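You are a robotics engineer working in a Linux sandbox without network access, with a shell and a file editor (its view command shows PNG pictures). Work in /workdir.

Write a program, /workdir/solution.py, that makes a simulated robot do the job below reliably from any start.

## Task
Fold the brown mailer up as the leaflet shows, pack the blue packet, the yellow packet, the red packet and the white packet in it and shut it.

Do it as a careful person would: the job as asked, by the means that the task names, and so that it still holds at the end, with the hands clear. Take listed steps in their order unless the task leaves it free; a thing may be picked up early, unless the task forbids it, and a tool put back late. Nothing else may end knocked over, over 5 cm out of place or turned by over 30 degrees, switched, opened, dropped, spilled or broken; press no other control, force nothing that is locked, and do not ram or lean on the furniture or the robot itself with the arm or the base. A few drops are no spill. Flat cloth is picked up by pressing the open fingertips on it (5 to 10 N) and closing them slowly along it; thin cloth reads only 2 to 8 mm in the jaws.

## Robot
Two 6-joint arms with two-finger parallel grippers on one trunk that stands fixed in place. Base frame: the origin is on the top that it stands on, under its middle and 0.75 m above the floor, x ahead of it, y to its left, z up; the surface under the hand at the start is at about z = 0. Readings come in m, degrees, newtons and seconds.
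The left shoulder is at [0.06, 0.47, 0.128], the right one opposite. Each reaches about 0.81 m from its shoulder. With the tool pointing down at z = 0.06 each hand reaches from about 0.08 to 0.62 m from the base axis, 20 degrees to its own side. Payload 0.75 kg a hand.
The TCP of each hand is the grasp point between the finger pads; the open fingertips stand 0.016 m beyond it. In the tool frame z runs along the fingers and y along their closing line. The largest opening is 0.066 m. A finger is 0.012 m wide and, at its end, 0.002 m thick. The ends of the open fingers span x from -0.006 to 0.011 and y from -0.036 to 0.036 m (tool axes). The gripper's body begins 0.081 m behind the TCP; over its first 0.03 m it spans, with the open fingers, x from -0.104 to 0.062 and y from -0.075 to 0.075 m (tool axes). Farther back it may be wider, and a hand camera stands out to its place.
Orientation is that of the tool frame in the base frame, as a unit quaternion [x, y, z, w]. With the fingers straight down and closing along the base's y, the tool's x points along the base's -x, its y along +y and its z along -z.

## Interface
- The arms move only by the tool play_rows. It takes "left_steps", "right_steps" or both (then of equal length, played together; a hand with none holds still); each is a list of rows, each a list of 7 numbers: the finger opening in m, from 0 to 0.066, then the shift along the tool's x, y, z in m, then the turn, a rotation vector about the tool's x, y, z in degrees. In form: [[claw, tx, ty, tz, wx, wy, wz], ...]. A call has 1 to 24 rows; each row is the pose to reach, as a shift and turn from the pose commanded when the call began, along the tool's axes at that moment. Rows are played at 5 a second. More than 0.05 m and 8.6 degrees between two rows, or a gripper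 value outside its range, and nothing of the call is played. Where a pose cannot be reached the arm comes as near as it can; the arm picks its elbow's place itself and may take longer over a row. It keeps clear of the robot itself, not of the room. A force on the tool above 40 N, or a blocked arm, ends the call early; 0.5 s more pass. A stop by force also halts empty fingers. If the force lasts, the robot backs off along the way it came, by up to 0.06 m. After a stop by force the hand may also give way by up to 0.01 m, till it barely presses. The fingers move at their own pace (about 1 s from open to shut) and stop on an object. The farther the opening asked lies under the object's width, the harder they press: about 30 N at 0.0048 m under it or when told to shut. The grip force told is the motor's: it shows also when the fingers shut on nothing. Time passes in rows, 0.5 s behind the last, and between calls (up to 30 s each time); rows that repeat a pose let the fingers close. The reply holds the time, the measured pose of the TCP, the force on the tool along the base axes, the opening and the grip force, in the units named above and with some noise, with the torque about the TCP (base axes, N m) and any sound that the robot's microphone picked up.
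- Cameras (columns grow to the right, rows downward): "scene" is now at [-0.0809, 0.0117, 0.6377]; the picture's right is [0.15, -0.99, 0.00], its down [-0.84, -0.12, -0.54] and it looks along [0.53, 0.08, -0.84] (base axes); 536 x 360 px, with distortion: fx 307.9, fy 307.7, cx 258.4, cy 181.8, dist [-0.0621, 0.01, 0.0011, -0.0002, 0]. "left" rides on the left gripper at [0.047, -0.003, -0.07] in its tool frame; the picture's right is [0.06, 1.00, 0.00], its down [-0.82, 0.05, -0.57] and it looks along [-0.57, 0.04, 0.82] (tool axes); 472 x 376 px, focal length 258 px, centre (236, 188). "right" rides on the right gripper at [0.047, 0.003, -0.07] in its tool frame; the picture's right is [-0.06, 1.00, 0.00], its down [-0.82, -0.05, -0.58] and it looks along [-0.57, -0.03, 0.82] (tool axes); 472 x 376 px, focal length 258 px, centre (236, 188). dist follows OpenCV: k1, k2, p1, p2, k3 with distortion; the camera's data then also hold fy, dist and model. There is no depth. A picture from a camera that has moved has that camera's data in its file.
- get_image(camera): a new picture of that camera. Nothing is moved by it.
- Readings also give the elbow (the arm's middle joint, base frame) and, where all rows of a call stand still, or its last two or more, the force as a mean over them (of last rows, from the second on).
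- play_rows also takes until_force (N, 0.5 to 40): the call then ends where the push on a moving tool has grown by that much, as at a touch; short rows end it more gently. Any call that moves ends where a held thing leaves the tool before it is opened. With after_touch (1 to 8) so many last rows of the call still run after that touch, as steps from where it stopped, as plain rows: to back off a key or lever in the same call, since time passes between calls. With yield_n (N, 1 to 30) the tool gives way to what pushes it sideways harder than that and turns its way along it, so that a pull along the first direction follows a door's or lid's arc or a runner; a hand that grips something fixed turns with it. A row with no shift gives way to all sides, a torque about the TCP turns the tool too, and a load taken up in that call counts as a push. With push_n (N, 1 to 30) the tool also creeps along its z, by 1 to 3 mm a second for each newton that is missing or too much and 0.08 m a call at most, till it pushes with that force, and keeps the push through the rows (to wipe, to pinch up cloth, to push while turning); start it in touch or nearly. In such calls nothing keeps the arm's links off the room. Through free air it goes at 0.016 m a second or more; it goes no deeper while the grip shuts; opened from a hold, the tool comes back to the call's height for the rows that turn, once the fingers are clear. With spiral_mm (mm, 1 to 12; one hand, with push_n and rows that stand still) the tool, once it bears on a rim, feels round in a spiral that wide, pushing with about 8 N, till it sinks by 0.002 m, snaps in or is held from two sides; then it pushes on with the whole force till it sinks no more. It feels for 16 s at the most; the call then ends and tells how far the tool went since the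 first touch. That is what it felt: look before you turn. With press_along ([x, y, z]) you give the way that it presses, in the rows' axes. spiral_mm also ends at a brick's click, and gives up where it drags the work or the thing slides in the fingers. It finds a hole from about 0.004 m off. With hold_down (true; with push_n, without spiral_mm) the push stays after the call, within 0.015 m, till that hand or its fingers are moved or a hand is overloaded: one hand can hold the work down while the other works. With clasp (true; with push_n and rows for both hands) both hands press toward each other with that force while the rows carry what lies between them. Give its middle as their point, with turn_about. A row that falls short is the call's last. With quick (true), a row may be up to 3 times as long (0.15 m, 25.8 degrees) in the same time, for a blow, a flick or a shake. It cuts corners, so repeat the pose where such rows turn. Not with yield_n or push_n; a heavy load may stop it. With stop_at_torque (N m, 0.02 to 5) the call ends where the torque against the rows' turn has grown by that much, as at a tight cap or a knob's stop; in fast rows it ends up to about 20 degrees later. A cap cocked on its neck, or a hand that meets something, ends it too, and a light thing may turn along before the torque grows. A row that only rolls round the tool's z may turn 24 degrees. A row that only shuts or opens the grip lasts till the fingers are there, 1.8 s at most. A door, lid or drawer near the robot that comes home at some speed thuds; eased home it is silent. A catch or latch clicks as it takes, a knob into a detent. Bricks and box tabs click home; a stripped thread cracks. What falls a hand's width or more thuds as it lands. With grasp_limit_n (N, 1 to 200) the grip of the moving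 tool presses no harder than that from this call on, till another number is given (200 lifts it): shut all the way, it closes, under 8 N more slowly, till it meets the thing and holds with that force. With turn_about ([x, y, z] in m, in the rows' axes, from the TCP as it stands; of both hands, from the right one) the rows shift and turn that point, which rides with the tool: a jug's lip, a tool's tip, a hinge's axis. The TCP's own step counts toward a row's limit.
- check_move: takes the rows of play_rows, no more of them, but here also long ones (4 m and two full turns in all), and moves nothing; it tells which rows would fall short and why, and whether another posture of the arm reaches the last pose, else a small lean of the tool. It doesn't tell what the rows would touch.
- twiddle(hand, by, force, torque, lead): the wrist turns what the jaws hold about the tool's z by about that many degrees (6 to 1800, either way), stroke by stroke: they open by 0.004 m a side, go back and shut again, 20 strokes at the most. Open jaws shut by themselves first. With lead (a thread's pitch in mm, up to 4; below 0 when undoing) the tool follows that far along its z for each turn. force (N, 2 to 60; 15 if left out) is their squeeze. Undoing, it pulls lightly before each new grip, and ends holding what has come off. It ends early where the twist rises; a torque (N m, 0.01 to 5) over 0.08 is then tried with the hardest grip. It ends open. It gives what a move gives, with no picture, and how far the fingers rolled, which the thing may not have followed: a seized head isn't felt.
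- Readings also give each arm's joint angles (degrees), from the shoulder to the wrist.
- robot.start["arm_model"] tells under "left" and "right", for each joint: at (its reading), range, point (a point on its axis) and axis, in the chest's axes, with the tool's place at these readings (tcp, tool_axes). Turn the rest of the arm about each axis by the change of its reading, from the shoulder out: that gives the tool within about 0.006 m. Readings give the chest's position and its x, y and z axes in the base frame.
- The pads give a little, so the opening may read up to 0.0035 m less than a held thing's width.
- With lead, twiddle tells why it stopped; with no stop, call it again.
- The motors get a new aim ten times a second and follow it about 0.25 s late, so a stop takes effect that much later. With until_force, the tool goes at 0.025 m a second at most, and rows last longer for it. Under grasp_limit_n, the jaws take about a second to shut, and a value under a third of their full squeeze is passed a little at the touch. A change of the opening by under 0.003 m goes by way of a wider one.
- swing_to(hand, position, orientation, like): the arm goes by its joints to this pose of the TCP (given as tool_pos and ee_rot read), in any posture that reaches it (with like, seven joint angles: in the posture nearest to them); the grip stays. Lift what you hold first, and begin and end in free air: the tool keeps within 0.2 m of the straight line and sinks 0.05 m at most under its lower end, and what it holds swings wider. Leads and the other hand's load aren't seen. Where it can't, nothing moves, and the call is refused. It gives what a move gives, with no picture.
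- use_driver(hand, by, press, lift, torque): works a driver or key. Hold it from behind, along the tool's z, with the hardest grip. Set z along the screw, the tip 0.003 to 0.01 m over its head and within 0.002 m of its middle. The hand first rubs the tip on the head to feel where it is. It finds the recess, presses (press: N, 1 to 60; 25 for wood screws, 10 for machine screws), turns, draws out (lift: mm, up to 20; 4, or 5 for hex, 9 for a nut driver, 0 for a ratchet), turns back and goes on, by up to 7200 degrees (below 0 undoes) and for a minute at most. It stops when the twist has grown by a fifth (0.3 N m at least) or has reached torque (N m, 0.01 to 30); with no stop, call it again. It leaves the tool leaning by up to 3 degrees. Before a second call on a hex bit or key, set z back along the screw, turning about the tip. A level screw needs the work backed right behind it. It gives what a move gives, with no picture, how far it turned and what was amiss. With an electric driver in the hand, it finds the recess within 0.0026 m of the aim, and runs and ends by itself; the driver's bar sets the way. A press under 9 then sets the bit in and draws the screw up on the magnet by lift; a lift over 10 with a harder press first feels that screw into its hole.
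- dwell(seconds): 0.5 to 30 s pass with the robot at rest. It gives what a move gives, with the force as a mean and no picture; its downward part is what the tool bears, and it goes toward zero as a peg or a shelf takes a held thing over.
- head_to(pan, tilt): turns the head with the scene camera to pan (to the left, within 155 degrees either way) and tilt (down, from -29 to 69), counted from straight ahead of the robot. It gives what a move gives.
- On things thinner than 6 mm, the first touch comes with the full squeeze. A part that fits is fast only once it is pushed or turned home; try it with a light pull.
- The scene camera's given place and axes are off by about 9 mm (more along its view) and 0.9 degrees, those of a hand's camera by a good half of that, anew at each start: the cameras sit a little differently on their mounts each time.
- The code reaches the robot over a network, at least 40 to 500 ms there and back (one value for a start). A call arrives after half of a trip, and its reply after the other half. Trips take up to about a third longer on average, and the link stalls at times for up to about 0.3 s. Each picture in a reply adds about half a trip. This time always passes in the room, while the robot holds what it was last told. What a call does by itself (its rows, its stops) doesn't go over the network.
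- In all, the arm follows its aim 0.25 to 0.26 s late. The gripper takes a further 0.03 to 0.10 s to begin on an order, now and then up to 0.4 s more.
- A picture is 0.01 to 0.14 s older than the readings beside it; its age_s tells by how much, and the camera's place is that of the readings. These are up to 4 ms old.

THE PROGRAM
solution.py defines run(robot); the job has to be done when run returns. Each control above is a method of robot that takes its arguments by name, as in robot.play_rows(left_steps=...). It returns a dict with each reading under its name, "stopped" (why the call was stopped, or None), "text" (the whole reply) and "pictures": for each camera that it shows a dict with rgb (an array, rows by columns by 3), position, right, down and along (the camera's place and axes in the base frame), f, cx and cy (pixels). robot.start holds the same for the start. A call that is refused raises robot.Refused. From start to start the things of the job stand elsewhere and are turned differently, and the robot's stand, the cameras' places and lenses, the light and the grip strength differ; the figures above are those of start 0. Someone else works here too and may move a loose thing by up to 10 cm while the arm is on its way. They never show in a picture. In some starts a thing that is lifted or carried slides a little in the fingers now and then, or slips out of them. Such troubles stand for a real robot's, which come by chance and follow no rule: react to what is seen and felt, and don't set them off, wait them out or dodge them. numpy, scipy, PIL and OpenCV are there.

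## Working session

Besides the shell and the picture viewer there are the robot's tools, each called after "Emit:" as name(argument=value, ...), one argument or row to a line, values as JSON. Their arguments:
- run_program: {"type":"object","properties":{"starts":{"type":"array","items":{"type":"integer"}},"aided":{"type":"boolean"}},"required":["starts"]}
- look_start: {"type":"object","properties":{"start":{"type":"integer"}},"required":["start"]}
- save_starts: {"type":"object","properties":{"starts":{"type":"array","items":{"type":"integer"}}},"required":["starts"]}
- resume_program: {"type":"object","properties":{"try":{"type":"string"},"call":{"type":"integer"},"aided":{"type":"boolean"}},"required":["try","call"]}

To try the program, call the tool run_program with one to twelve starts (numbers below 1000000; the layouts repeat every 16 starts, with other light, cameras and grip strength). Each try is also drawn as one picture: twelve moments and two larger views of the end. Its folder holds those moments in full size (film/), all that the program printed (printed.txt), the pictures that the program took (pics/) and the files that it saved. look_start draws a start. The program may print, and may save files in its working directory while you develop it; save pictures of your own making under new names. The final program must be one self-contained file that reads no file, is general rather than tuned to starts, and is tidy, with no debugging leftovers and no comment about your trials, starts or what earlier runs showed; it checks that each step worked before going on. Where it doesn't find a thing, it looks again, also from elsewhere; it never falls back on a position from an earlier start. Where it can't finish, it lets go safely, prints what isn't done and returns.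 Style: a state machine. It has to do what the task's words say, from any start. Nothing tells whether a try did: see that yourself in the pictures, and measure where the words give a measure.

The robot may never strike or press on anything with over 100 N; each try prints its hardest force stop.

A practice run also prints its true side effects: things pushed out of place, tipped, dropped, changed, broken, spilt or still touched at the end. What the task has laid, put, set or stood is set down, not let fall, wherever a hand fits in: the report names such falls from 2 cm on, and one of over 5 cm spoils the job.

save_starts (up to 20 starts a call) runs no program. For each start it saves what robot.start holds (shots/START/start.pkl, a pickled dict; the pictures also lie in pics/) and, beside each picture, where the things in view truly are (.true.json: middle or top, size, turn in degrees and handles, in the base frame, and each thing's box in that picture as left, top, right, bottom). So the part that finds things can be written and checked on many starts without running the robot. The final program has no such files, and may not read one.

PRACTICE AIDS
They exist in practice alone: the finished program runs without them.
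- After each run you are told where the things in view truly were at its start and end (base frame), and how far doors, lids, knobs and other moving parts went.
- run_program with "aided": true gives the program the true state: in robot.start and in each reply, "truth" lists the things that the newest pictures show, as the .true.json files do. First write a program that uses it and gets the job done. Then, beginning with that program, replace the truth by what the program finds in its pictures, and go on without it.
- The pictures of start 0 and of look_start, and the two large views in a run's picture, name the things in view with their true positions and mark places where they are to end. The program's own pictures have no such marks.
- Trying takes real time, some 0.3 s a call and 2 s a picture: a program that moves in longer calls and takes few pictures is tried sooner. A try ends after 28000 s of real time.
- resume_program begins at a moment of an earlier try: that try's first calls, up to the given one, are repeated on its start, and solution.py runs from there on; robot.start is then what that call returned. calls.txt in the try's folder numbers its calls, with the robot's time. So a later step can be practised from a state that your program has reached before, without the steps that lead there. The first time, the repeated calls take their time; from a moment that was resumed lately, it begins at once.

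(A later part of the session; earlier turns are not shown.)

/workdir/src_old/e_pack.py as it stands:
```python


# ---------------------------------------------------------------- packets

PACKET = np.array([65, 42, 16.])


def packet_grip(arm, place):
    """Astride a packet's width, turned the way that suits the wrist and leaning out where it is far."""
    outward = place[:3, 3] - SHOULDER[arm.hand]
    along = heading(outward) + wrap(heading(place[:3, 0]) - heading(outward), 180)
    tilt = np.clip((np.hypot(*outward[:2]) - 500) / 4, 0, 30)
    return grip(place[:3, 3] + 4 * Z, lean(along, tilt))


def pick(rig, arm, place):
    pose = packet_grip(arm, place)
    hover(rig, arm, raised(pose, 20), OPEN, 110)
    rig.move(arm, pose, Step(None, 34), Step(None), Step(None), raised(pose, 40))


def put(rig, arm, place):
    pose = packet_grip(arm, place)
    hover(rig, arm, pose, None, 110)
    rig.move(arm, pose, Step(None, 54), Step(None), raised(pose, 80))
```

```bash
cd /workdir && wc -l src/*.py && cat mk.sh && cat src/m_job.py && cat src/e_pack.py
```

```text
  315 src/a_arm.py
   42 src/b_model.py
  222 src/bb_view.py
  193 src/bc_track.py
  118 src/bd_table.py
  113 src/c_moves.py
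  246 src/d_fold.py
  113 src/e_pack.py
   83 src/f_lid.py
  400 src/m_job.py
   91 src/y_dev.py
 1936 total
#!/bin/bash
export LC_ALL=C
# mk.sh "python lines" : solution.py = sources + dev logger + settings (RESUME='run/state'; UNTIL='state'; TRIES=n; def main(job))
cat src/[a-y]*.py > solution.py; echo "$1" >> solution.py; python3 -m py_compile solution.py


# ---------------------------------------------------------------- the job

SPREAD_PLACE = flat(125, 195, -70)   # where the flat blank fits between the arms and the leaflet
FRONT_PLACE = flat(250, 120, -81)    # where the right wrist can follow the front wall
WORK_AREA = (GROUND[..., 0] < 480) & (GROUND[..., 1] < 440) | (GROUND[..., 1] < 200)
PARKING = {'left': (440, 470, 0), 'right': (260, -50, 0)}
INSIDE = np.array([90, 60])
TRIES = 6


def footprint(places, margin):
    """The part of the table that the flat blank covers at any of these places, with a margin."""
    right = np.vstack(RIGHT_OUTLINE)
    outline = np.pad(np.vstack([right, right[::-1] * [-1, 1]]), ((0, 0), (0, 1)))
    covered = np.zeros(GROUND.shape[:2], np.uint8)
    for place in places:
        cv2.fillPoly(covered, [np.int32([cell_of(point)[::-1] for point in at(place, outline)])], 1)
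    return grown(covered > 0, margin)


def near(place, goal, distance, angle):
    change = inv(goal) @ place
    return np.linalg.norm(change[:3, 3]) < distance and abs(heading(change[:3, 0])) < angle


class Job:
    """The state machine. Each state does what is left of its step, checks it and returns the next state.
    A state that runs into trouble is entered again once the hands have let go."""

    def __init__(self, robot):
        self.robot, self.rig = robot, Rig(robot)
        self.survey = self.room = self.mailer = self.site = None
        self.packed = []

    def run(self):
        state, failures = self.find_things, Counter()
        while state:
            try:
                state = state()
            except (Trouble, self.robot.Refused) as trouble:
                step = state.__name__.replace('_', ' ')
                print(f'{step}: {trouble}')
                failures[step] += 1
                self.let_go()
                if failures[step] >= TRIES:
                    print(f'Not done: "{step}" and the steps after it. Packed: {", ".join(self.packed) or "nothing"}.')
                    return
        print('The mailer is folded, packed and shut.')

    def let_go(self):
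        """Puts back a packet that is held, frees both hands and takes them away."""
        rig = self.rig
        for side in (1, -1) * 2:
            arm = hand_at(rig, side)
            with suppress(Trouble, self.robot.Refused):
                if arm.load is not None and arm.width > 34:
                    rig.move(arm, above(arm.goal, 90))
                    retire(rig, self.mailer.box, side)
                    put(rig, arm, arm.load[0])
                arm.load = None
                if not near(arm.goal, REST[arm.hand], 20, 20):
                    withdraw(rig, arm, 80, min(arm.width + 20, OPEN) if arm.width > 1.2 else None)
                    retire(rig, flat(*self.mailer.box[:2, 3], -90) if self.mailer else SPREAD_PLACE, side)

    def scene(self, pan=25):
        self.robot.head_to(pan=pan, tilt=60)
        return self.rig.look('scene')

    def locate_blank(self):
        for pan in (25, 50, 0):
            view = self.scene(pan)
            place = find_blank(view)
            if place is not None:
                self.survey.new_place(place)
                if self.survey.add(view):
                    self.survey.solve()
                    self.robot.head_to(pan=25, tilt=60)
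                    self.mailer = Mailer(self.rig, self.survey.place)
                    return self.mailer.box
        raise Trouble('the flat mailer is not to be seen')

    def locate_packets(self, colours):
        packets = {}
        for pan in (25, 55, -20):
            packets = {**find_packets(self.scene(pan)), **packets}
            if set(colours) <= set(packets):
                break
        self.robot.head_to(pan=25, tilt=60)
        for hand, x, y in (('left', 520, 330), ('left', 330, 520), ('left', 230, 250), ('right', 280, -90), ('right', 120, -90)):
            if not set(colours) <= set(packets):
                arm = self.rig.arms[hand]
                travel(self.rig, arm, raised(lookout(arm, flat(x, y, 0)), 110), OPEN)
                packets = {**find_packets(self.rig.look(hand)), **find_packets(self.rig.look('scene')), **packets}
                travel(self.rig, arm, REST[hand])
        for colour in colours:
            require(colour in packets, f'the {colour} packet is not to be seen')
        return {colour: packets[colour] for colour in colours}

    def hand_for(self, place):
        left, right = (easiest(arm, self.room, place, ALL_HOLDS)[0] for arm in self.rig.arms.values())
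        return self.rig.left if left <= max(right, 90) else self.rig.right

    def park(self, colour, place, taken):
        """Moves a packet to free mat outside the taken area, if possible where the left hand can easily take it up."""
        rig, room, arm = self.rig, self.room, self.hand_for(place)
        view = rig.look('scene')
        own = np.linalg.norm(GROUND - place[:3, 3], axis=2) < 55
        spots = GROUND[~grown(~bare_mat(view) & ~own, 52) & ~taken]
        spots = spots[np.argsort(np.linalg.norm(spots - PARKING[arm.hand], axis=1))]
        pick(rig, arm, room, colour, place, ALL_HOLDS)
        _, hold = arm.load
        next_holds = [level._replace(tilt=tilt) for level in LEVEL_HOLDS for tilt in ((0,) if arm is rig.left else (14, 28, 41))]
        for limit, spot, turn in itertools.product((45, np.inf), spots[:1500:15], (0, 35, -35, 70, -70)):
            goal = flat(*spot[:2], heading(spot - SHOULDER['left']) + turn)
            goal = min(goal, goal @ rot(Z, 180), key=lambda goal: effort(arm, room, goal, hold))
            if effort(arm, room, goal, hold) < 120 and all(
                    easiest(rig.left, room, frame(x * X) @ goal, next_holds)[0] <= limit for x in (12, -12)):
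                return put(rig, arm, goal)
        raise Trouble(f'there is no free place for the {colour} packet')

    def clear(self, area, taken):
        """Parks all packets that lie in the area, first those that the left hand can take."""
        for _ in range(3 * len(COLOURS)):
            packets = [entry for entry in self.locate_packets(COLOURS).items() if area[cell_of(entry[1][:3, 3])]]
            if not packets:
                return
            self.park(*max(packets, key=lambda entry: (self.hand_for(entry[1]) is self.rig.left, entry[1][1, 3])), taken)
        raise Trouble('the packets are still in the way')

    def bring(self, grip, goal):
        """Carries the mailer to the goal with this grip on it, and keeps hold of it."""
        mailer = self.mailer
        grip.settle(mailer.look())
        for _ in range(3):
            if not near(mailer.box, goal, 9, 3.5):
                mailer.box = blend(mailer.box, goal, 0.6)
                grip.carry(goal)
                grip.settle(mailer.look())
                require(grip.arm.width > 0.9, 'the mailer slipped out of the fingers')
        require(near(mailer.box, goal, 18, 7), 'the mailer did not follow the hand')
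        return grip

    def take_by_flap(self, goal):
        return self.bring(hold_flap(self.rig, self.mailer.box, self.mailer.hinge), goal)

    def take_by_side(self, side):
        return self.bring(hold_side(self.rig, self.mailer.box, side), self.site)

    def roll_side(self, side):
        mailer = self.mailer
        curled = mailer.angles['top', side] + mailer.angles['inner', side] > 50
        mailer.angles.update({('top', side): 45, ('inner', side): 55})
        self.rig.heard = ''
        roll_side(self.rig, mailer.box, side, curled)

    def lock_side(self, side):
        rig, mailer = self.rig, self.mailer
        for v, force in ((-20, 14), (5, 18), (-35, 20)):
            if rig.heard.count('click') < 2:
                seat_side(rig, mailer.box, side, v, force)
        require('click' in rig.heard, 'the tabs did not click into the floor')
        mailer.lock(side)
        retire(rig, mailer.box, side)

    def fold_wing(self, side):
        rig, mailer, wing = self.rig, self.mailer, ('wing', side)
        mailer.recheck(wing)
        if mailer.angles[wing] < 78:
            wall = self.take_by_side(-side)
            fold_wing(rig, mailer.box, side, mailer.hinge)
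            retire(rig, mailer.box, side)
            wall.release()
            mailer.look({wing: 90})
        require(mailer.angles[wing] >= 78, 'a wing of the lid does not stay folded')

    def note_packed(self, guesses=()):
        """Notes which packets lie in the mailer, and where."""
        box = self.mailer.look()
        for colour, place in find_packets(self.rig.look('scene'), [box @ guess for guess in guesses]).items():
            if np.all(np.abs(at(inv(box), place[:3, 3])[:2]) < INSIDE):
                self.packed[colour] = inv(box) @ place

    def lid_is_shut(self):
        rig, mailer = self.rig, self.mailer
        mailer.inspect(view_side(rig, mailer.box, -1, 200), {name: mailer.angles[name] for name in ('lid', 'flap')})
        travel(rig, rig.left, REST['left'])
        return mailer.angles['back'] + mailer.angles['lid'] > 175

    # The states, in their order.

    def find_things(self):
        rig = self.rig
        for arm in rig.arms.values():
            rig.swing(arm, arm.pose)
        for arm in rig.arms.values():
            travel(rig, arm, REST[arm.hand], OPEN)
        self.survey = Survey(rig)
        self.locate_blank()
        survey_arms(rig, self.survey)
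        self.room = Room(self.scene(10))
        self.site = flat(np.clip(at(self.room.leaflet, LEAFLET * (-.3, -.5, 0))[0] - 182, 224, 235), 82, -90)
        return self.spread_blank

    def spread_blank(self):
        for _ in range(4):
            place = self.locate_blank()
            if near(place, SPREAD_PLACE, 20, 6):
                return self.clear_work_area
            sweep = [blend(place, SPREAD_PLACE, t) for t in np.linspace(0, 1, 30)]
            self.clear(footprint(sweep, 50), footprint(sweep, 62) | grown(WORK_AREA, 12) & (GROUND[..., 1] > 20))
            place = self.mailer.look()
            facing = near(place, SPREAD_PLACE, np.inf, 120)
            slots = SlotGrip(self.rig, place, 1 if facing else -1)
            slots.slide(blend(place, SPREAD_PLACE, 1 if facing else 0.5))
            slots.release()
            travel(self.rig, self.rig.left, REST['left'], level=90)
        raise Trouble('the blank does not follow the hand')

    def clear_work_area(self):
        place = self.locate_blank()
        survey_arms(self.rig, self.survey)
        self.clear(WORK_AREA, footprint([place], 62) | grown(WORK_AREA, 12) & (GROUND[..., 1] > 20))
        return self.raise_back_wall

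    def raise_back_wall(self):
        rig, mailer = self.rig, self.mailer
        mailer.recheck('back')
        start = mailer.angles['back']
        if start > 66:
            return self.raise_front_wall
        slots = SlotGrip(rig, mailer.box, 1)
        slots.slide(SPREAD_PLACE)
        box = mailer.look()
        slots.settle(box)
        if start < 25:
            get_under_ear(rig, slots, 1, 18)
        else:
            reach_ear(rig, box, 1, start)
        slots.bear(9)
        grasp_ear(rig, box, 1, start)
        roll_wall(rig, box, 1, start, 62)
        roll_wall(rig, box, 1, 62, 45, load=0)
        slots.release()
        press(rig, rig.left, box @ tool(-1, (-35, -50, CARD), 110, 25, -70))
        roll_wall(rig, box, 1, 45, 125, down=8)
        rig.move(rig.left, WAIT, box @ tool(-1, (-10, -125, 60), 110, 15, -70), box @ tool(-1, (130, -220, 150), 110, 0, -90))
        roll_wall(rig, box, 1, 125, 146, down=8)
        let_ear_go(rig, box, 1)
        retire(rig, box, -1)
        mailer.look({'back': 73})
        require(mailer.angles['back'] > 62, 'the back wall does not stay up')
        return self.raise_front_wall

    def raise_front_wall(self):
        rig, mailer = self.rig, self.mailer
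        mailer.recheck('front')
        start = mailer.angles['front']
        flap = self.take_by_flap(FRONT_PLACE)
        if start < 25:
            get_under_ear(rig, flap, -1, 32)
        else:
            reach_ear(rig, flap.box, -1, start)
        flap.bear(4)
        grasp_ear(rig, flap.box, -1, start)
        flap.release()
        hold_floor(rig, mailer.look(), -1, 20, 22)
        box = mailer.look()
        rig.move(rig.right, Step(None, 14), WAIT)
        grasp_ear(rig, box, -1, start, reach=12)
        roll_wall(rig, box, -1, start, 60)
        roll_wall(rig, box, -1, 60, 146)
        let_ear_go(rig, box, -1)
        leave_floor(rig, box, -1)
        mailer.look({'front': 75})
        require(mailer.angles['front'] > 58, 'the front wall does not stay up')
        return self.fold_ears

    def fold_ears(self):
        rig, mailer = self.rig, self.mailer
        if not near(mailer.look(), self.site, 18, 7):
            self.take_by_flap(self.site).release()
        for side in (1, -1):
            ears = {(wall + ' ear', side): (wall, end) for wall, end in (('front', -1), ('back', 1))
                    if mailer.angles[wall + ' ear', side] < 68}
            if ears:
                hold_floor(rig, mailer.look(), -side)
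                box = mailer.look()
                for wall, end in ears.values():
                    fold_ear(rig, box, side, end, np.clip(mailer.angles[wall], 62, 74))
                mailer.inspect(view_side(rig, box, side, 110), dict.fromkeys(ears, 88))
                retire(rig, box, side)
                leave_floor(rig, box, -side)
                require(all(mailer.angles[ear] >= 68 for ear in ears), 'an ear does not stay folded')
        return self.roll_right_wall

    def roll_right_wall(self):
        rig, mailer, outer = self.rig, self.mailer, ('outer', 1)
        if outer in mailer.fixed:
            return self.roll_left_wall
        mailer.recheck(outer, ('top', 1), ('inner', 1))
        if mailer.angles[outer] < 30:
            flap = self.take_by_flap(self.site)
            get_under_side(rig, flap, 1)
            flap.bear(3)
            flap.release()
            hold_floor(rig, mailer.look({outer: 8}), -1)
            raise_side(rig, mailer.look(), 1)
            leave_floor(rig, mailer.box, -1)
            mailer.look({outer: 45})
            require(mailer.angles[outer] >= 30, 'the right wall was not lifted')
        box = mailer.box
        press_ears(rig, box)
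        for wall in (95, 98, 101):
            mailer.look({'back': 85, 'front': 85})
            if mailer.angles['back'] > 85.5:
                break
            rig.move(rig.left, *[ear_rods(box, 0, wall, (wall - 92) / 3, 8)] * 2)
        self.roll_side(1)
        rig.move(rig.left, raised(rig.left.goal, 40))
        retire(rig, box, -1)
        self.lock_side(1)
        return self.roll_left_wall

    def roll_left_wall(self):
        rig, mailer, outer = self.rig, self.mailer, ('outer', -1)
        if outer in mailer.fixed:
            return self.pack
        mailer.recheck(outer, ('top', -1), ('inner', -1))
        wall = self.take_by_side(1)
        if mailer.angles[outer] < 30:
            get_under_side(rig, wall, -1)
            wall.bear(6)
            raise_side(rig, mailer.look({outer: 8}), -1)
            mailer.look({outer: 45})
            require(mailer.angles[outer] >= 30, 'the left wall was not lifted')
        self.roll_side(-1)
        self.lock_side(-1)
        wall.release()
        return self.pack

    def pack(self):
        rig = self.rig
        self.note_packed()
        while len(self.packed) < len(COLOURS):
            packets = self.locate_packets([colour for colour in COLOURS if colour not in self.packed])
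            colour, place = min(packets.items(), key=lambda entry: entry[1][0, 3])
            hold = LEVEL_HOLDS[int(place[:3, 0] @ (place[:3, 3] - SHOULDER['left']) < 0)]
            if effort(rig.left, self.room, place, hold) > 60:
                self.park(colour, place, grown(WORK_AREA, 12))
                continue
            pick(rig, rig.left, self.room, colour, place, LEVEL_HOLDS)
            u, back, height = free_seat(list(self.packed.values()))
            stow(rig, self.mailer.box, u, back, height)
            self.note_packed([flat(u, 34 if back else -20, 0)])
            require(colour in self.packed, f'the {colour} packet is not in the mailer')
        return self.fold_left_wing

    def fold_left_wing(self):
        self.fold_wing(-1)
        return self.fold_tuck_flap

    def fold_tuck_flap(self):
        rig, mailer = self.rig, self.mailer
        mailer.recheck('flap')
        if mailer.angles['flap'] < 40:
            wall = self.take_by_side(1)
            crease_flap(rig, mailer.box, mailer.hinge, mailer.angles['flap'])
            retire(rig, mailer.box, -1)
            wall.release()
            mailer.look({'flap': 57})
        require(mailer.angles['flap'] >= 40, 'the tuck flap does not stay folded')
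        return self.fold_right_wing

    def fold_right_wing(self):
        self.fold_wing(1)
        return self.shut_lid

    def shut_lid(self):
        rig, mailer = self.rig, self.mailer
        if mailer.angles['lid'] > 10 and self.lid_is_shut():
            return None
        back_up(rig, mailer.look(), mailer.angles['back'])
        box = mailer.look()
        wall, lid, flap = (mailer.angles[name] for name in ('back', 'lid', 'flap'))
        mailer.angles.update(back=90, lid=90, flap=88)
        if lid < 68:
            tuck_flap(rig, box, wall, lid, flap)
        else:
            travel(rig, rig.left, box @ tool(-1, (35, -50, 160), 180, 20, 180), 44)
        press_lid(rig, box)
        rig.move(rig.right, frame(box[:3, :3] @ (100, 8, 50)) @ rig.right.goal)
        retire(rig, box, 1)
        require(self.lid_is_shut(), 'the lid does not stay shut')
        return None


def run(robot):
    Job(robot).run()


# ---------------------------------------------------------------- the packets

CARRY = 38
GRIPPER_PARTS = (((-22, 25), (-75, -38, 38, 75), (-97, -112)), ((-104, -60), (-22, 22), (-100, -145)), ((62,), (-10, 10), (-78, -100)),
                 ((-18, 24), (-58, 58), (-70,)), ((-2, 8), (-35, 35), (0,)))
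GRIPPER = np.array([point for part in GRIPPER_PARTS for point in itertools.product(*part)])


# How the hand stands over a packet: turned askew, tilted along it, rolled across it, and which way round.
Hold = namedtuple('Hold', 'skew tilt roll turn')
ALL_HOLDS = [Hold(*way) for way in itertools.product(range(-33, 34, 11), (-28, -14, 0, 14, 28, 41), (-10, 0, 10), (0, 180))]
LEVEL_HOLDS = [Hold(0, 0, 0, 0), Hold(0, 0, 0, 180)]


def astride(place, hold):
    height = 6 + hold.tilt / 25 + abs(hold.roll) / 8
    return place @ frame(Z * height, Z * (hold.turn + hold.skew)) @ rot(X, hold.roll) @ grip((0, 0, 0), lean(0, hold.tilt))


def lookout(arm, place):
    """The pose from which the hand's camera sees a packet between the fingers."""
    outward = (place[:3, 3] - SHOULDER[arm.hand]) * (1, 1, 0)
    return grip(place[:3, 3] + 90 * Z - max(130, np.linalg.norm(outward) - 460) * unit(outward), lean(heading(outward), 0))


def approach(arm, place, hold):
    """The poses on the way from the lookout to a packet, and those on the way back with it."""
    pose, look = astride(place, hold), lookout(arm, place)
    inward, lifted = frame((look - place)[:3, 3] * (.6, .6, 0)), raised(pose, CARRY)
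    upright = raised(look, lifted[2, 3] - look[2, 3])
    return ([inward @ above(backed(pose, 45), 60), backed(pose, 45), pose],
            [lifted] + [blend(inward @ lifted, upright, t) for t in (0, .5, 1)])


def effort(arm, room, place, hold):
    """How awkward a hold is; infinite where the arm is stretched out, twisted far or too near to the room."""
    way_in, way_out = approach(arm, place, hold)
    if not all(arm.reaches(pose) and room.clearance(at(pose, GRIPPER)) > 12 for pose in way_out + way_in):
        return np.inf
    q = arm.joints_for(way_in[-1])
    return np.abs(hold[:3]) @ (2, 1, 5) + 6 * max(86 - q[2], 0) if q[2] > 66 and abs(q[3] + q[5]) < 125 else np.inf


def easiest(arm, room, place, holds):
    return min((effort(arm, room, place, hold), hold) for hold in holds)


def pick(rig, arm, room, colour, place, holds):
    """Looks at the packet from close by, grips it and lifts it toward the arm."""
    travel(rig, arm, lookout(arm, place), OPEN, 90)
    place = find_packets(rig.look(arm.hand), [place]).get(colour)
    require(place is not None, f'the {colour} packet is no longer where it was seen')
    cost, hold = easiest(arm, room, place, holds)
    require(cost < np.inf, f'there is no room to grip the {colour} packet')
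    way_in, way_out = approach(arm, place, hold)
    travel(rig, arm, way_in[0])
    rig.move(arm, *way_in[1:], speed=100)
    trim(rig, arm)
    rig.move(arm, Step(None, 30), WAIT, WAIT)
    require(36 < arm.width < 56, f'the {colour} packet was not gripped')
    arm.load = place @ rot(Z, hold.skew), hold._replace(skew=0)
    carry(rig, arm, *way_out)


def carry(rig, arm, *poses, speed=150):
    rig.move(arm, *poses, speed=speed, twist=8, carrying=True)
    require(arm.width > 34, 'a packet slipped out of the fingers')


def put(rig, arm, place):
    (_, off, pose), way_out = approach(arm, place, arm.load[1])
    travel(rig, arm, way_out[-1])
    carry(rig, arm, *way_out[::-1], raised(pose, 8))
    rig.move(arm, pose, WAIT, Step(None, 60), WAIT, WAIT, speed=40)
    arm.load = None
    rig.move(arm, off, above(off, 60), lookout(arm, place), speed=200, twist=8)
    travel(rig, arm, REST[arm.hand])


def seat_pose(box, u, v, height=0, roll=0):
    """The left hand with a packet in the mailer; roll leans it away from the lid about the front fingertip."""
    half = PACKET[1] / 2
    return box @ frame((u, v - half, CARD + 6 + height), X * roll) @ tool(-1, (0, half, 0), 180, 0, 180)


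def free_seat(places):
    """For packets at these places in the mailer: the next one's column, whether it goes to the back, and its height."""
    def room(u):
        corners = [at(place, rectangle(PACKET)) for place in places]
        return min([c[:, 1].min() for c in corners if c[:, 0].min() < u + 35 and c[:, 0].max() > u - 35], default=WALL_CREASE)

    u = max((39, -39, 48, -48), key=room)
    if room(u) > 7:
        return u, room(u) == WALL_CREASE, 0
    return np.clip(min(places, key=lambda place: abs(place[1, 3] + 18))[0, 3], -48, 48), False, PACKET[2]


def stow(rig, box, u, back, height):
    """Sets the held packet down in the front half, where the hand clears the lid, and may push it on to the back."""
    arm = rig.left
    way = [(-320, 100, CARRY), (-290, -35, CARRY), (-190, -35, CARRY), (-160, -35, 76), (u, -35, 76), (u, -22, 45)]
    travel(rig, arm, seat_pose(box, *way[0]))
    carry(rig, arm, *[seat_pose(box, *p) for p in way[1:3]])
    carry(rig, arm, *[seat_pose(box, *p) for p in way[3:]], seat_pose(box, u, -18, height + 8))
    rig.move(arm, seat_pose(box, u, -18, height), WAIT, Step(None, 48), WAIT, WAIT, speed=40)
    arm.load = None
    if back:
        rig.move(arm, *[seat_pose(box, u, v, 1, roll) for v, roll in ((-16, 0), (8, 14), (37, 27))], speed=60)
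        rig.move(arm, seat_pose(box, u, 30, 20, 27))
    rig.move(arm, seat_pose(box, u, -18, height + 25), *[seat_pose(box, *p) for p in way[:2:-1]], speed=170)
    retire(rig, box, -1)
```

```bash
cd /workdir && cat src/bb_view.py && cat t1.py
```

```text
# ---------------------------------------------------------------- pictures

def sample(image, pixels):
    p = np.float32(pixels).reshape(len(pixels), -1, 2)
    if not len(p):
        return np.zeros(pixels.shape[:-1] + image.shape[2:])
    values = cv2.remap(np.float32(image), p[..., 0], p[..., 1], cv2.INTER_LINEAR)
    return values.reshape(pixels.shape[:-1] + image.shape[2:])


class View:
    """A picture, the frame of its camera, and which of its pixels show card and which the mat."""

    def __init__(self, picture, camera, arm=None):
        self.picture, self.camera, self.arm = picture, camera, arm
        self.q = arm.q.copy() if arm else None
        self.rgb = np.float32(picture['rgb'])
        r, g, b = cv2.GaussianBlur(self.rgb, (0, 0), 1.0).transpose(2, 0, 1)
        self.card = np.float32((r > g) & (g > 1.1 * b) & (r > 50) & (r < 1.6 * g) & (b > 0.35 * r) & (r > 1.3 * b))
        self.mat = np.float32((g > 1.3 * r + 3) & (g > 0.85 * b))
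        self.pale = np.float32((b > 95) & (r < 1.25 * b) | (b > 60) & (g > 1.1 * r))

    def project(self, points, camera=None):
        p = self.picture
        local = at(inv(self.camera if camera is None else camera), points)
        x, y = (np.clip(local[..., k] / np.maximum(local[..., 2], 1), -3, 3) for k in (0, 1))
        if 'dist' in p:
            k1, k2, p1, p2, k3 = p['dist']
            r = x * x + y * y
            x, y = x * k + 2 * p1 * x * y + p2 * (r + 2 * x * x), y * k + p1 * (r + 2 * y * y) + 2 * p2 * x * y
        return np.stack([x * p['f'] + p['cx'] - .5, y * p.get('fy', p['f']) + p['cy'] - .5], -1)

    def inside(self, pixels, margin=2):
        return np.all((pixels >= margin) & (pixels <= np.array(self.rgb.shape[1::-1]) - 1 - margin), axis=-1)

    def normals(self, points, tangents, outward):
        """Pixels of points on edges, and the edges' outward normals in the picture."""
        pixels = self.project(points)
        n = unit((self.project(points + .1 * tangents) - pixels)[:, ::-1] * [1, -1])
        return pixels, n * np.sign(np.sum((self.project(points + .1 * outward) - pixels) * n, 1))[:, None]


# Points of a model, the pixels at which their edges were found, and those edges' normals.
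Match = namedtuple('Match', 'points pixels normals')


def misfit(view, match, camera):
    return np.sum((view.project(match.points, camera) - match.pixels) * match.normals, 1)


def along_edges(corners, spacing=5.0, inset=2.5):
    """Points along a chain of corners, and the chain's direction at each."""
    points, tangents = [], []
    corners = np.array(corners, float)
    for a, b in zip(corners, corners[1:]):
        length = np.linalg.norm(b - a)
        if length > 3 * inset:
            for t in np.linspace(inset, length - inset, max(2, int(length / spacing))):
                points.append(a + unit(b - a) * t)
                tangents.append(unit(b - a))
    return np.array(points), np.array(tangents)


# ---------------------------------------------------------------- the flat blank
# Its frame: origin under the middle of the floor, x to the right wall, y to the lid.

RIGHT_OUTLINE = (
    [(0, -118.3), (7.8, -121.5), (11, -129.3), (104, -129.3)],
    [(106, -127.7), (143, -125.7), (167.5, -113.5), (167.5, -73)],
    [(173, -64.2), (239, -61.3), (239, -48), (242, -46), (242, -24.5), (239, -22.5), (239, 22.5),
     (242, 24.5), (242, 46), (239, 48), (239, 61.3), (173, 64.2)],
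    [(167.5, 73), (167.5, 114), (143, 126.3), (110, 128.5)],
    [(104, 135.7), (114, 140), (124, 147), (132, 156), (140, 167), (152, 188), (152, 235), (98.5, 252)],
    [(93, 261), (93, 298), (87.7, 310.7), (75, 316), (0, 316)])


def blank_edges():
    chains = [[(x, y, 0) for x, y in c] for c in RIGHT_OUTLINE] + [[(-x, y, 0) for x, y in c[::-1]] for c in RIGHT_OUTLINE]
    points, tangents = (np.vstack(part) for part in zip(*map(along_edges, chains)))
    return points, tangents, np.cross(tangents, Z)


EDGE_POINTS, EDGE_TANGENTS, EDGE_OUTWARD = blank_edges()


def outline_score(view, places, band, camera=None, shifts=np.zeros((1, 2))):
    """For each place or pixel shift: how much of the outline has card within it and mat without."""
    card = cv2.GaussianBlur(view.card - view.mat, (0, 0), 2)
    inner, outer = (sample(card, view.project(np.array([at(P, (EDGE_POINTS + side * band * EDGE_OUTWARD)[::2]) for P in places]), camera)
                           + shifts[:, None]) for side in (-1, 1))
    return np.mean(np.maximum(inner, 0) * np.maximum(-outer, 0) + np.minimum(inner, 0) - np.maximum(outer, 0), 1)


def find_blank(view):
    """Rough frame of the flat blank in a scene picture, or None."""
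    cell, half = 8.0, 44
    xs, ys = np.arange(-400, 860, cell), np.arange(-600, 1000, cell)
    ground = np.stack(np.meshgrid(xs, ys, [CARD], indexing='ij'), -1)[:, :, 0]
    plan = sample(view.card - view.mat, view.project(ground))
    right = np.vstack(RIGHT_OUTLINE)
    polygon = np.vstack([right, right[::-1] * [-1, 1]])
    best = (0, None)
    for yaw in range(0, 360, 3):
        shape = np.zeros((2 * half + 1,) * 2, np.float32)
        cv2.fillPoly(shape, [np.int32((polygon @ rot(Z, yaw)[:2, :2].T / cell + half)[:, ::-1] * 16)], 1, shift=4)
        scores = cv2.matchTemplate(plan, 2 * shape - cv2.dilate(shape, np.ones((7, 7))), cv2.TM_CCORR) / shape.sum()
        i, j = np.unravel_index(scores.argmax(), scores.shape)
        if scores[i, j] > best[0]:
            best = scores[i, j], flat(xs[i + half], ys[j + half], yaw)
    return best[1] if best[0] > 0.6 else None


def match_outline(view, place, search=0):
    """Finds the flat blank's outline in a picture, up to search pixels from where it is expected."""
    local = View(view.picture, inv(place) @ view.camera)
    if search:
        shifts = np.array(list(itertools.product(np.arange(-search, search + 1, 4.0), repeat=2)))
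        rolled = [local.camera @ rot(Z, roll) for roll in (-6, -3, 0, 3, 6)]
        scores = np.array([outline_score(local, [np.eye(4)], 7, camera, shifts) for camera in rolled])
        k, j = np.unravel_index(scores.argmax(), scores.shape)
        seen = EDGE_POINTS[local.inside(local.project(EDGE_POINTS, rolled[k]) + shifts[j])]
        wanted = local.project(seen, rolled[k]) + shifts[j]
        fit = least_squares(lambda a: np.r_[(local.project(seen, rolled[k] @ frame(a[:3], a[3:])) - wanted).ravel(), a[:3]], np.zeros(6))
        local.camera = rolled[k] @ frame(fit.x[:3], fit.x[3:])
    red = cv2.GaussianBlur(view.rgb[..., 0], (0, 0), 0.7)
    for reach in (20, 12, 6, 4, 3):
        facing = np.sum((local.camera[:3, 3] - EDGE_POINTS) * EDGE_OUTWARD, 1) > 0
        points = EDGE_POINTS + np.outer(np.where(facing, CARD / 2, CARD), Z)
        pixels, normals = local.normals(points, EDGE_TANGENTS, EDGE_OUTWARD)
        n = normals[:, None]
        line = pixels[:, None] + np.arange(-reach, reach + .1, .25)[:, None] * n
        drop = (sample(red, line - n) - sample(red, line + n)) * view.inside(line)
        drop *= (sample(view.card, line - 4 * n) > .5) * (sample(view.mat, line + 5 * n) > .5)
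        found = drop.max(1) > 12
        if found.sum() < 40:
            return None
        match = Match(points[found], line[np.arange(len(line)), drop.argmax(1)][found], normals[found])
        fit = least_squares(lambda a: np.r_[misfit(view, match, local.camera @ frame(a[:3], a[3:])), a * reach * .04],
                            np.zeros(6), loss='cauchy', f_scale=reach / 6)
        local.camera = local.camera @ frame(fit.x[:3], fit.x[3:])
    good = np.abs(misfit(view, match, local.camera)) < 1.5
    return Match(*(part[good] for part in match)) if good.mean() > 0.75 else None


# ---------------------------------------------------------------- calibration

FINGER_OUTLINE = [(13, 41.5, -20), (8.4, 34, 0), (8.4, 33, 0), (-1.8, 33, 0), (-8.5, 34.2, -30)]
ARM_SPREAD = np.r_[1.5, 1, 1, 3, 3, 3, 1.5, 1.5, 1.5, 4, 4, 8, .5, .5, .5]
HEAD_SPREAD = np.r_[5, 5, 15, .8, .8, .8]


def match_fingers(views, mount, width):
    """Finds the open fingers' ends, which stand still through all pictures of a hand camera."""
    view = View(views[0].picture, mount)
    light = np.mean([np.log(v.rgb.max(2) + np.ptp(v.rgb, axis=2) + 10) for v in views], 0)
    points, tangents = along_edges(FINGER_OUTLINE + Y * (width - OPEN) / 2, 1.2, 1.5)
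    points, tangents = (np.vstack([part, part * [1, -1, 1]]) for part in (points, tangents))
    middle = np.outer(np.sign(points[:, 1]), [0, 35, 0]) - 5 * Z
    pixels, normals = view.normals(points, tangents, unit(points - middle))
    shifts = np.array(list(itertools.product(np.arange(-14, 14.1, .7), np.arange(-14, 14.1, .7), np.arange(-15, 15.1, 2.5))))
    soft = cv2.GaussianBlur(light, (0, 0), 1.5)
    tried = view.project(points - shifts[:, None] @ mount[:3, :3].T)
    rise = np.clip(sample(soft, tried + 3 * normals) - sample(soft, tried - 3 * normals), -.6, .6)
    n = normals[:, None]
    line = tried[rise.sum(1).argmax()][:, None] + np.arange(-5, 5.1, .25)[:, None] * n
    sharp = cv2.GaussianBlur(np.exp(light), (0, 0), 0.8)
    rise = sample(sharp, line + n) - sample(sharp, line - n)
    return Match(points, line[np.arange(len(line)), rise.argmax(1)], normals)


class Survey:
    """Fits the arms' joint offsets, the cameras' mounts and the blank's places to all pictures of it."""

    def __init__(self, rig):
        self.rig, self.places, self.sightings, self.fingers = rig, [], [], {}

    @property
    def place(self):
        return flat(*self.places[-1])

    def new_place(self, place):
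        self.places.append(np.array([*place[:2, 3], heading(place[:3, 0])]))

    def add(self, view, search=0):
        match = match_outline(view, self.place, search)
        if match:
            self.sightings.append((view, len(self.places) - 1, match))
        return match is not None

    def count(self, arm):
        return sum(view.arm is arm for view, _, _ in self.sightings)

    def solve(self):
        rig = self.rig

        def split(a):
            return dict(zip(HANDS, (a[:15], a[15:30]))), a[30:36], a[36:].reshape(-1, 3)

        def errors(a):
            arms, head, places = split(a)
            mounts = {h: rig.arms[h].mount @ frame(v[9:12], v[12:]) for h, v in arms.items()}
            parts = [misfit(view, match, mounts[h]) for h, (view, match) in self.fingers.items()]
            for view, k, match in self.sightings:
                if view.arm:
                    h = view.arm.hand
                    camera = frame(arms[h][6:9]) @ forward(h, view.q + arms[h][:6]) @ mounts[h]
                else:
                    camera = camera_frame(view.picture) @ frame(head[:3], head[3:])
                parts.append(misfit(view, match, inv(flat(*places[k])) @ camera))
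            e = np.concatenate(parts)
            return np.r_[e / (1 + e * e / 4) ** .25 / 3, arms['left'] / ARM_SPREAD, arms['right'] / ARM_SPREAD, head / HEAD_SPREAD]

        start = np.concatenate([np.r_[arm.offsets, arm.shift, arm.mount_error] for arm in rig.arms.values()] + [rig.head_error] + self.places)
        fit = least_squares(errors, start, method='lm', max_nfev=15 * len(start))
        arms, rig.head_error, places = split(fit.x)
        self.places = list(places)
        for h, values in arms.items():
            rig.arms[h].calibrate(values)
        return 3 * np.median(np.abs(fit.fun))
exec(open('dev.py').read()); import time,sys
for s in map(int,sys.argv[1:]):
    run='073_start%d'%s; j,first=U(open('runs/%s/raise_back_wall.st'%run,'rb')).load(); V=views(run,j,first); m=j.mailer; LOG=load(run); truth_upto(run,0); A={}; last=0; o=[]; t=time.time(); prev={}
    for line in open('runs/%s/out.txt'%run):
        if ' LOOK ' not in line or int(line.split()[0])<first: continue
        k=int(line.split()[0]); v=V[k]; j.rig.look=lambda c:v
        for n,kw,r in LOG[last:k+1]:
            A.update(true_angles(r))
            for x in r.get('truth',[]):
                if x['name']=='brown mailer': T=np.r_[1000*np.array(x['centre'][:2]),x['yaw']]
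        last=k
        if A.get('l',0)>20: break
        for side,c in ((1,'r'),(-1,'l')):
            if A.get(c+'wt',0)>70 and A.get(c+'iw',0)>80: m.lock(side)
        ex={}
        for n in CREASES:
            a=A.get(short(n),0)
            if abs(a-prev.get(n,0))>14 and n not in m.fixed:
                if 'ear' in kind(n): m.angles[n]=88 if a>70 else 0
                else: ex[n]=a+3
            prev[n]=a
        if 'raise_front' in line and not ex: ex={'front':m.angles['front']}
        if 'wing' in line or 'flap' in line: ex={**{n:m.angles[n] for n in ('flap',('wing',1),('wing',-1))},**ex}
        if 'roll_' in line: side=1 if 'right' in line else -1; ex={**{(n,side):m.angles[n,side] for n in ('outer','top','inner')},**ex}
        m.look(ex); e=xyz(m.box)-T; bad=['%s=%d(%d)'%(short(n),m.angles[n],A.get(short(n),0)) for n in ['back']+list(ex) if abs(m.angles[n]-A.get(short(n),0))>(3 if n=='back' else 9)]
        if abs(e).max()>5 or bad or m.quality<140: o.append('%d q%d %s %s'%(k,m.quality,e,' '.join(bad)))
        if ' pack ' in line or 'fold_wing' in line and not j.packed:
            F=find_packets(v,[m.box@flat(u,w,0) for u in (39,-39) for w in (34,-20)]); ins=[(c[0],round(max(s for s,k,p in DEBUG if k==c),2).item(),*xyz(inv(m.box)@F[c])[:2].round().tolist()) for c in F if F[c][1,3]<200]; o.append(str(ins))
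            if 'wing' in line: j.packed=1
    print(s,round(time.time()-t),'s',*o,sep='\n  ')
```

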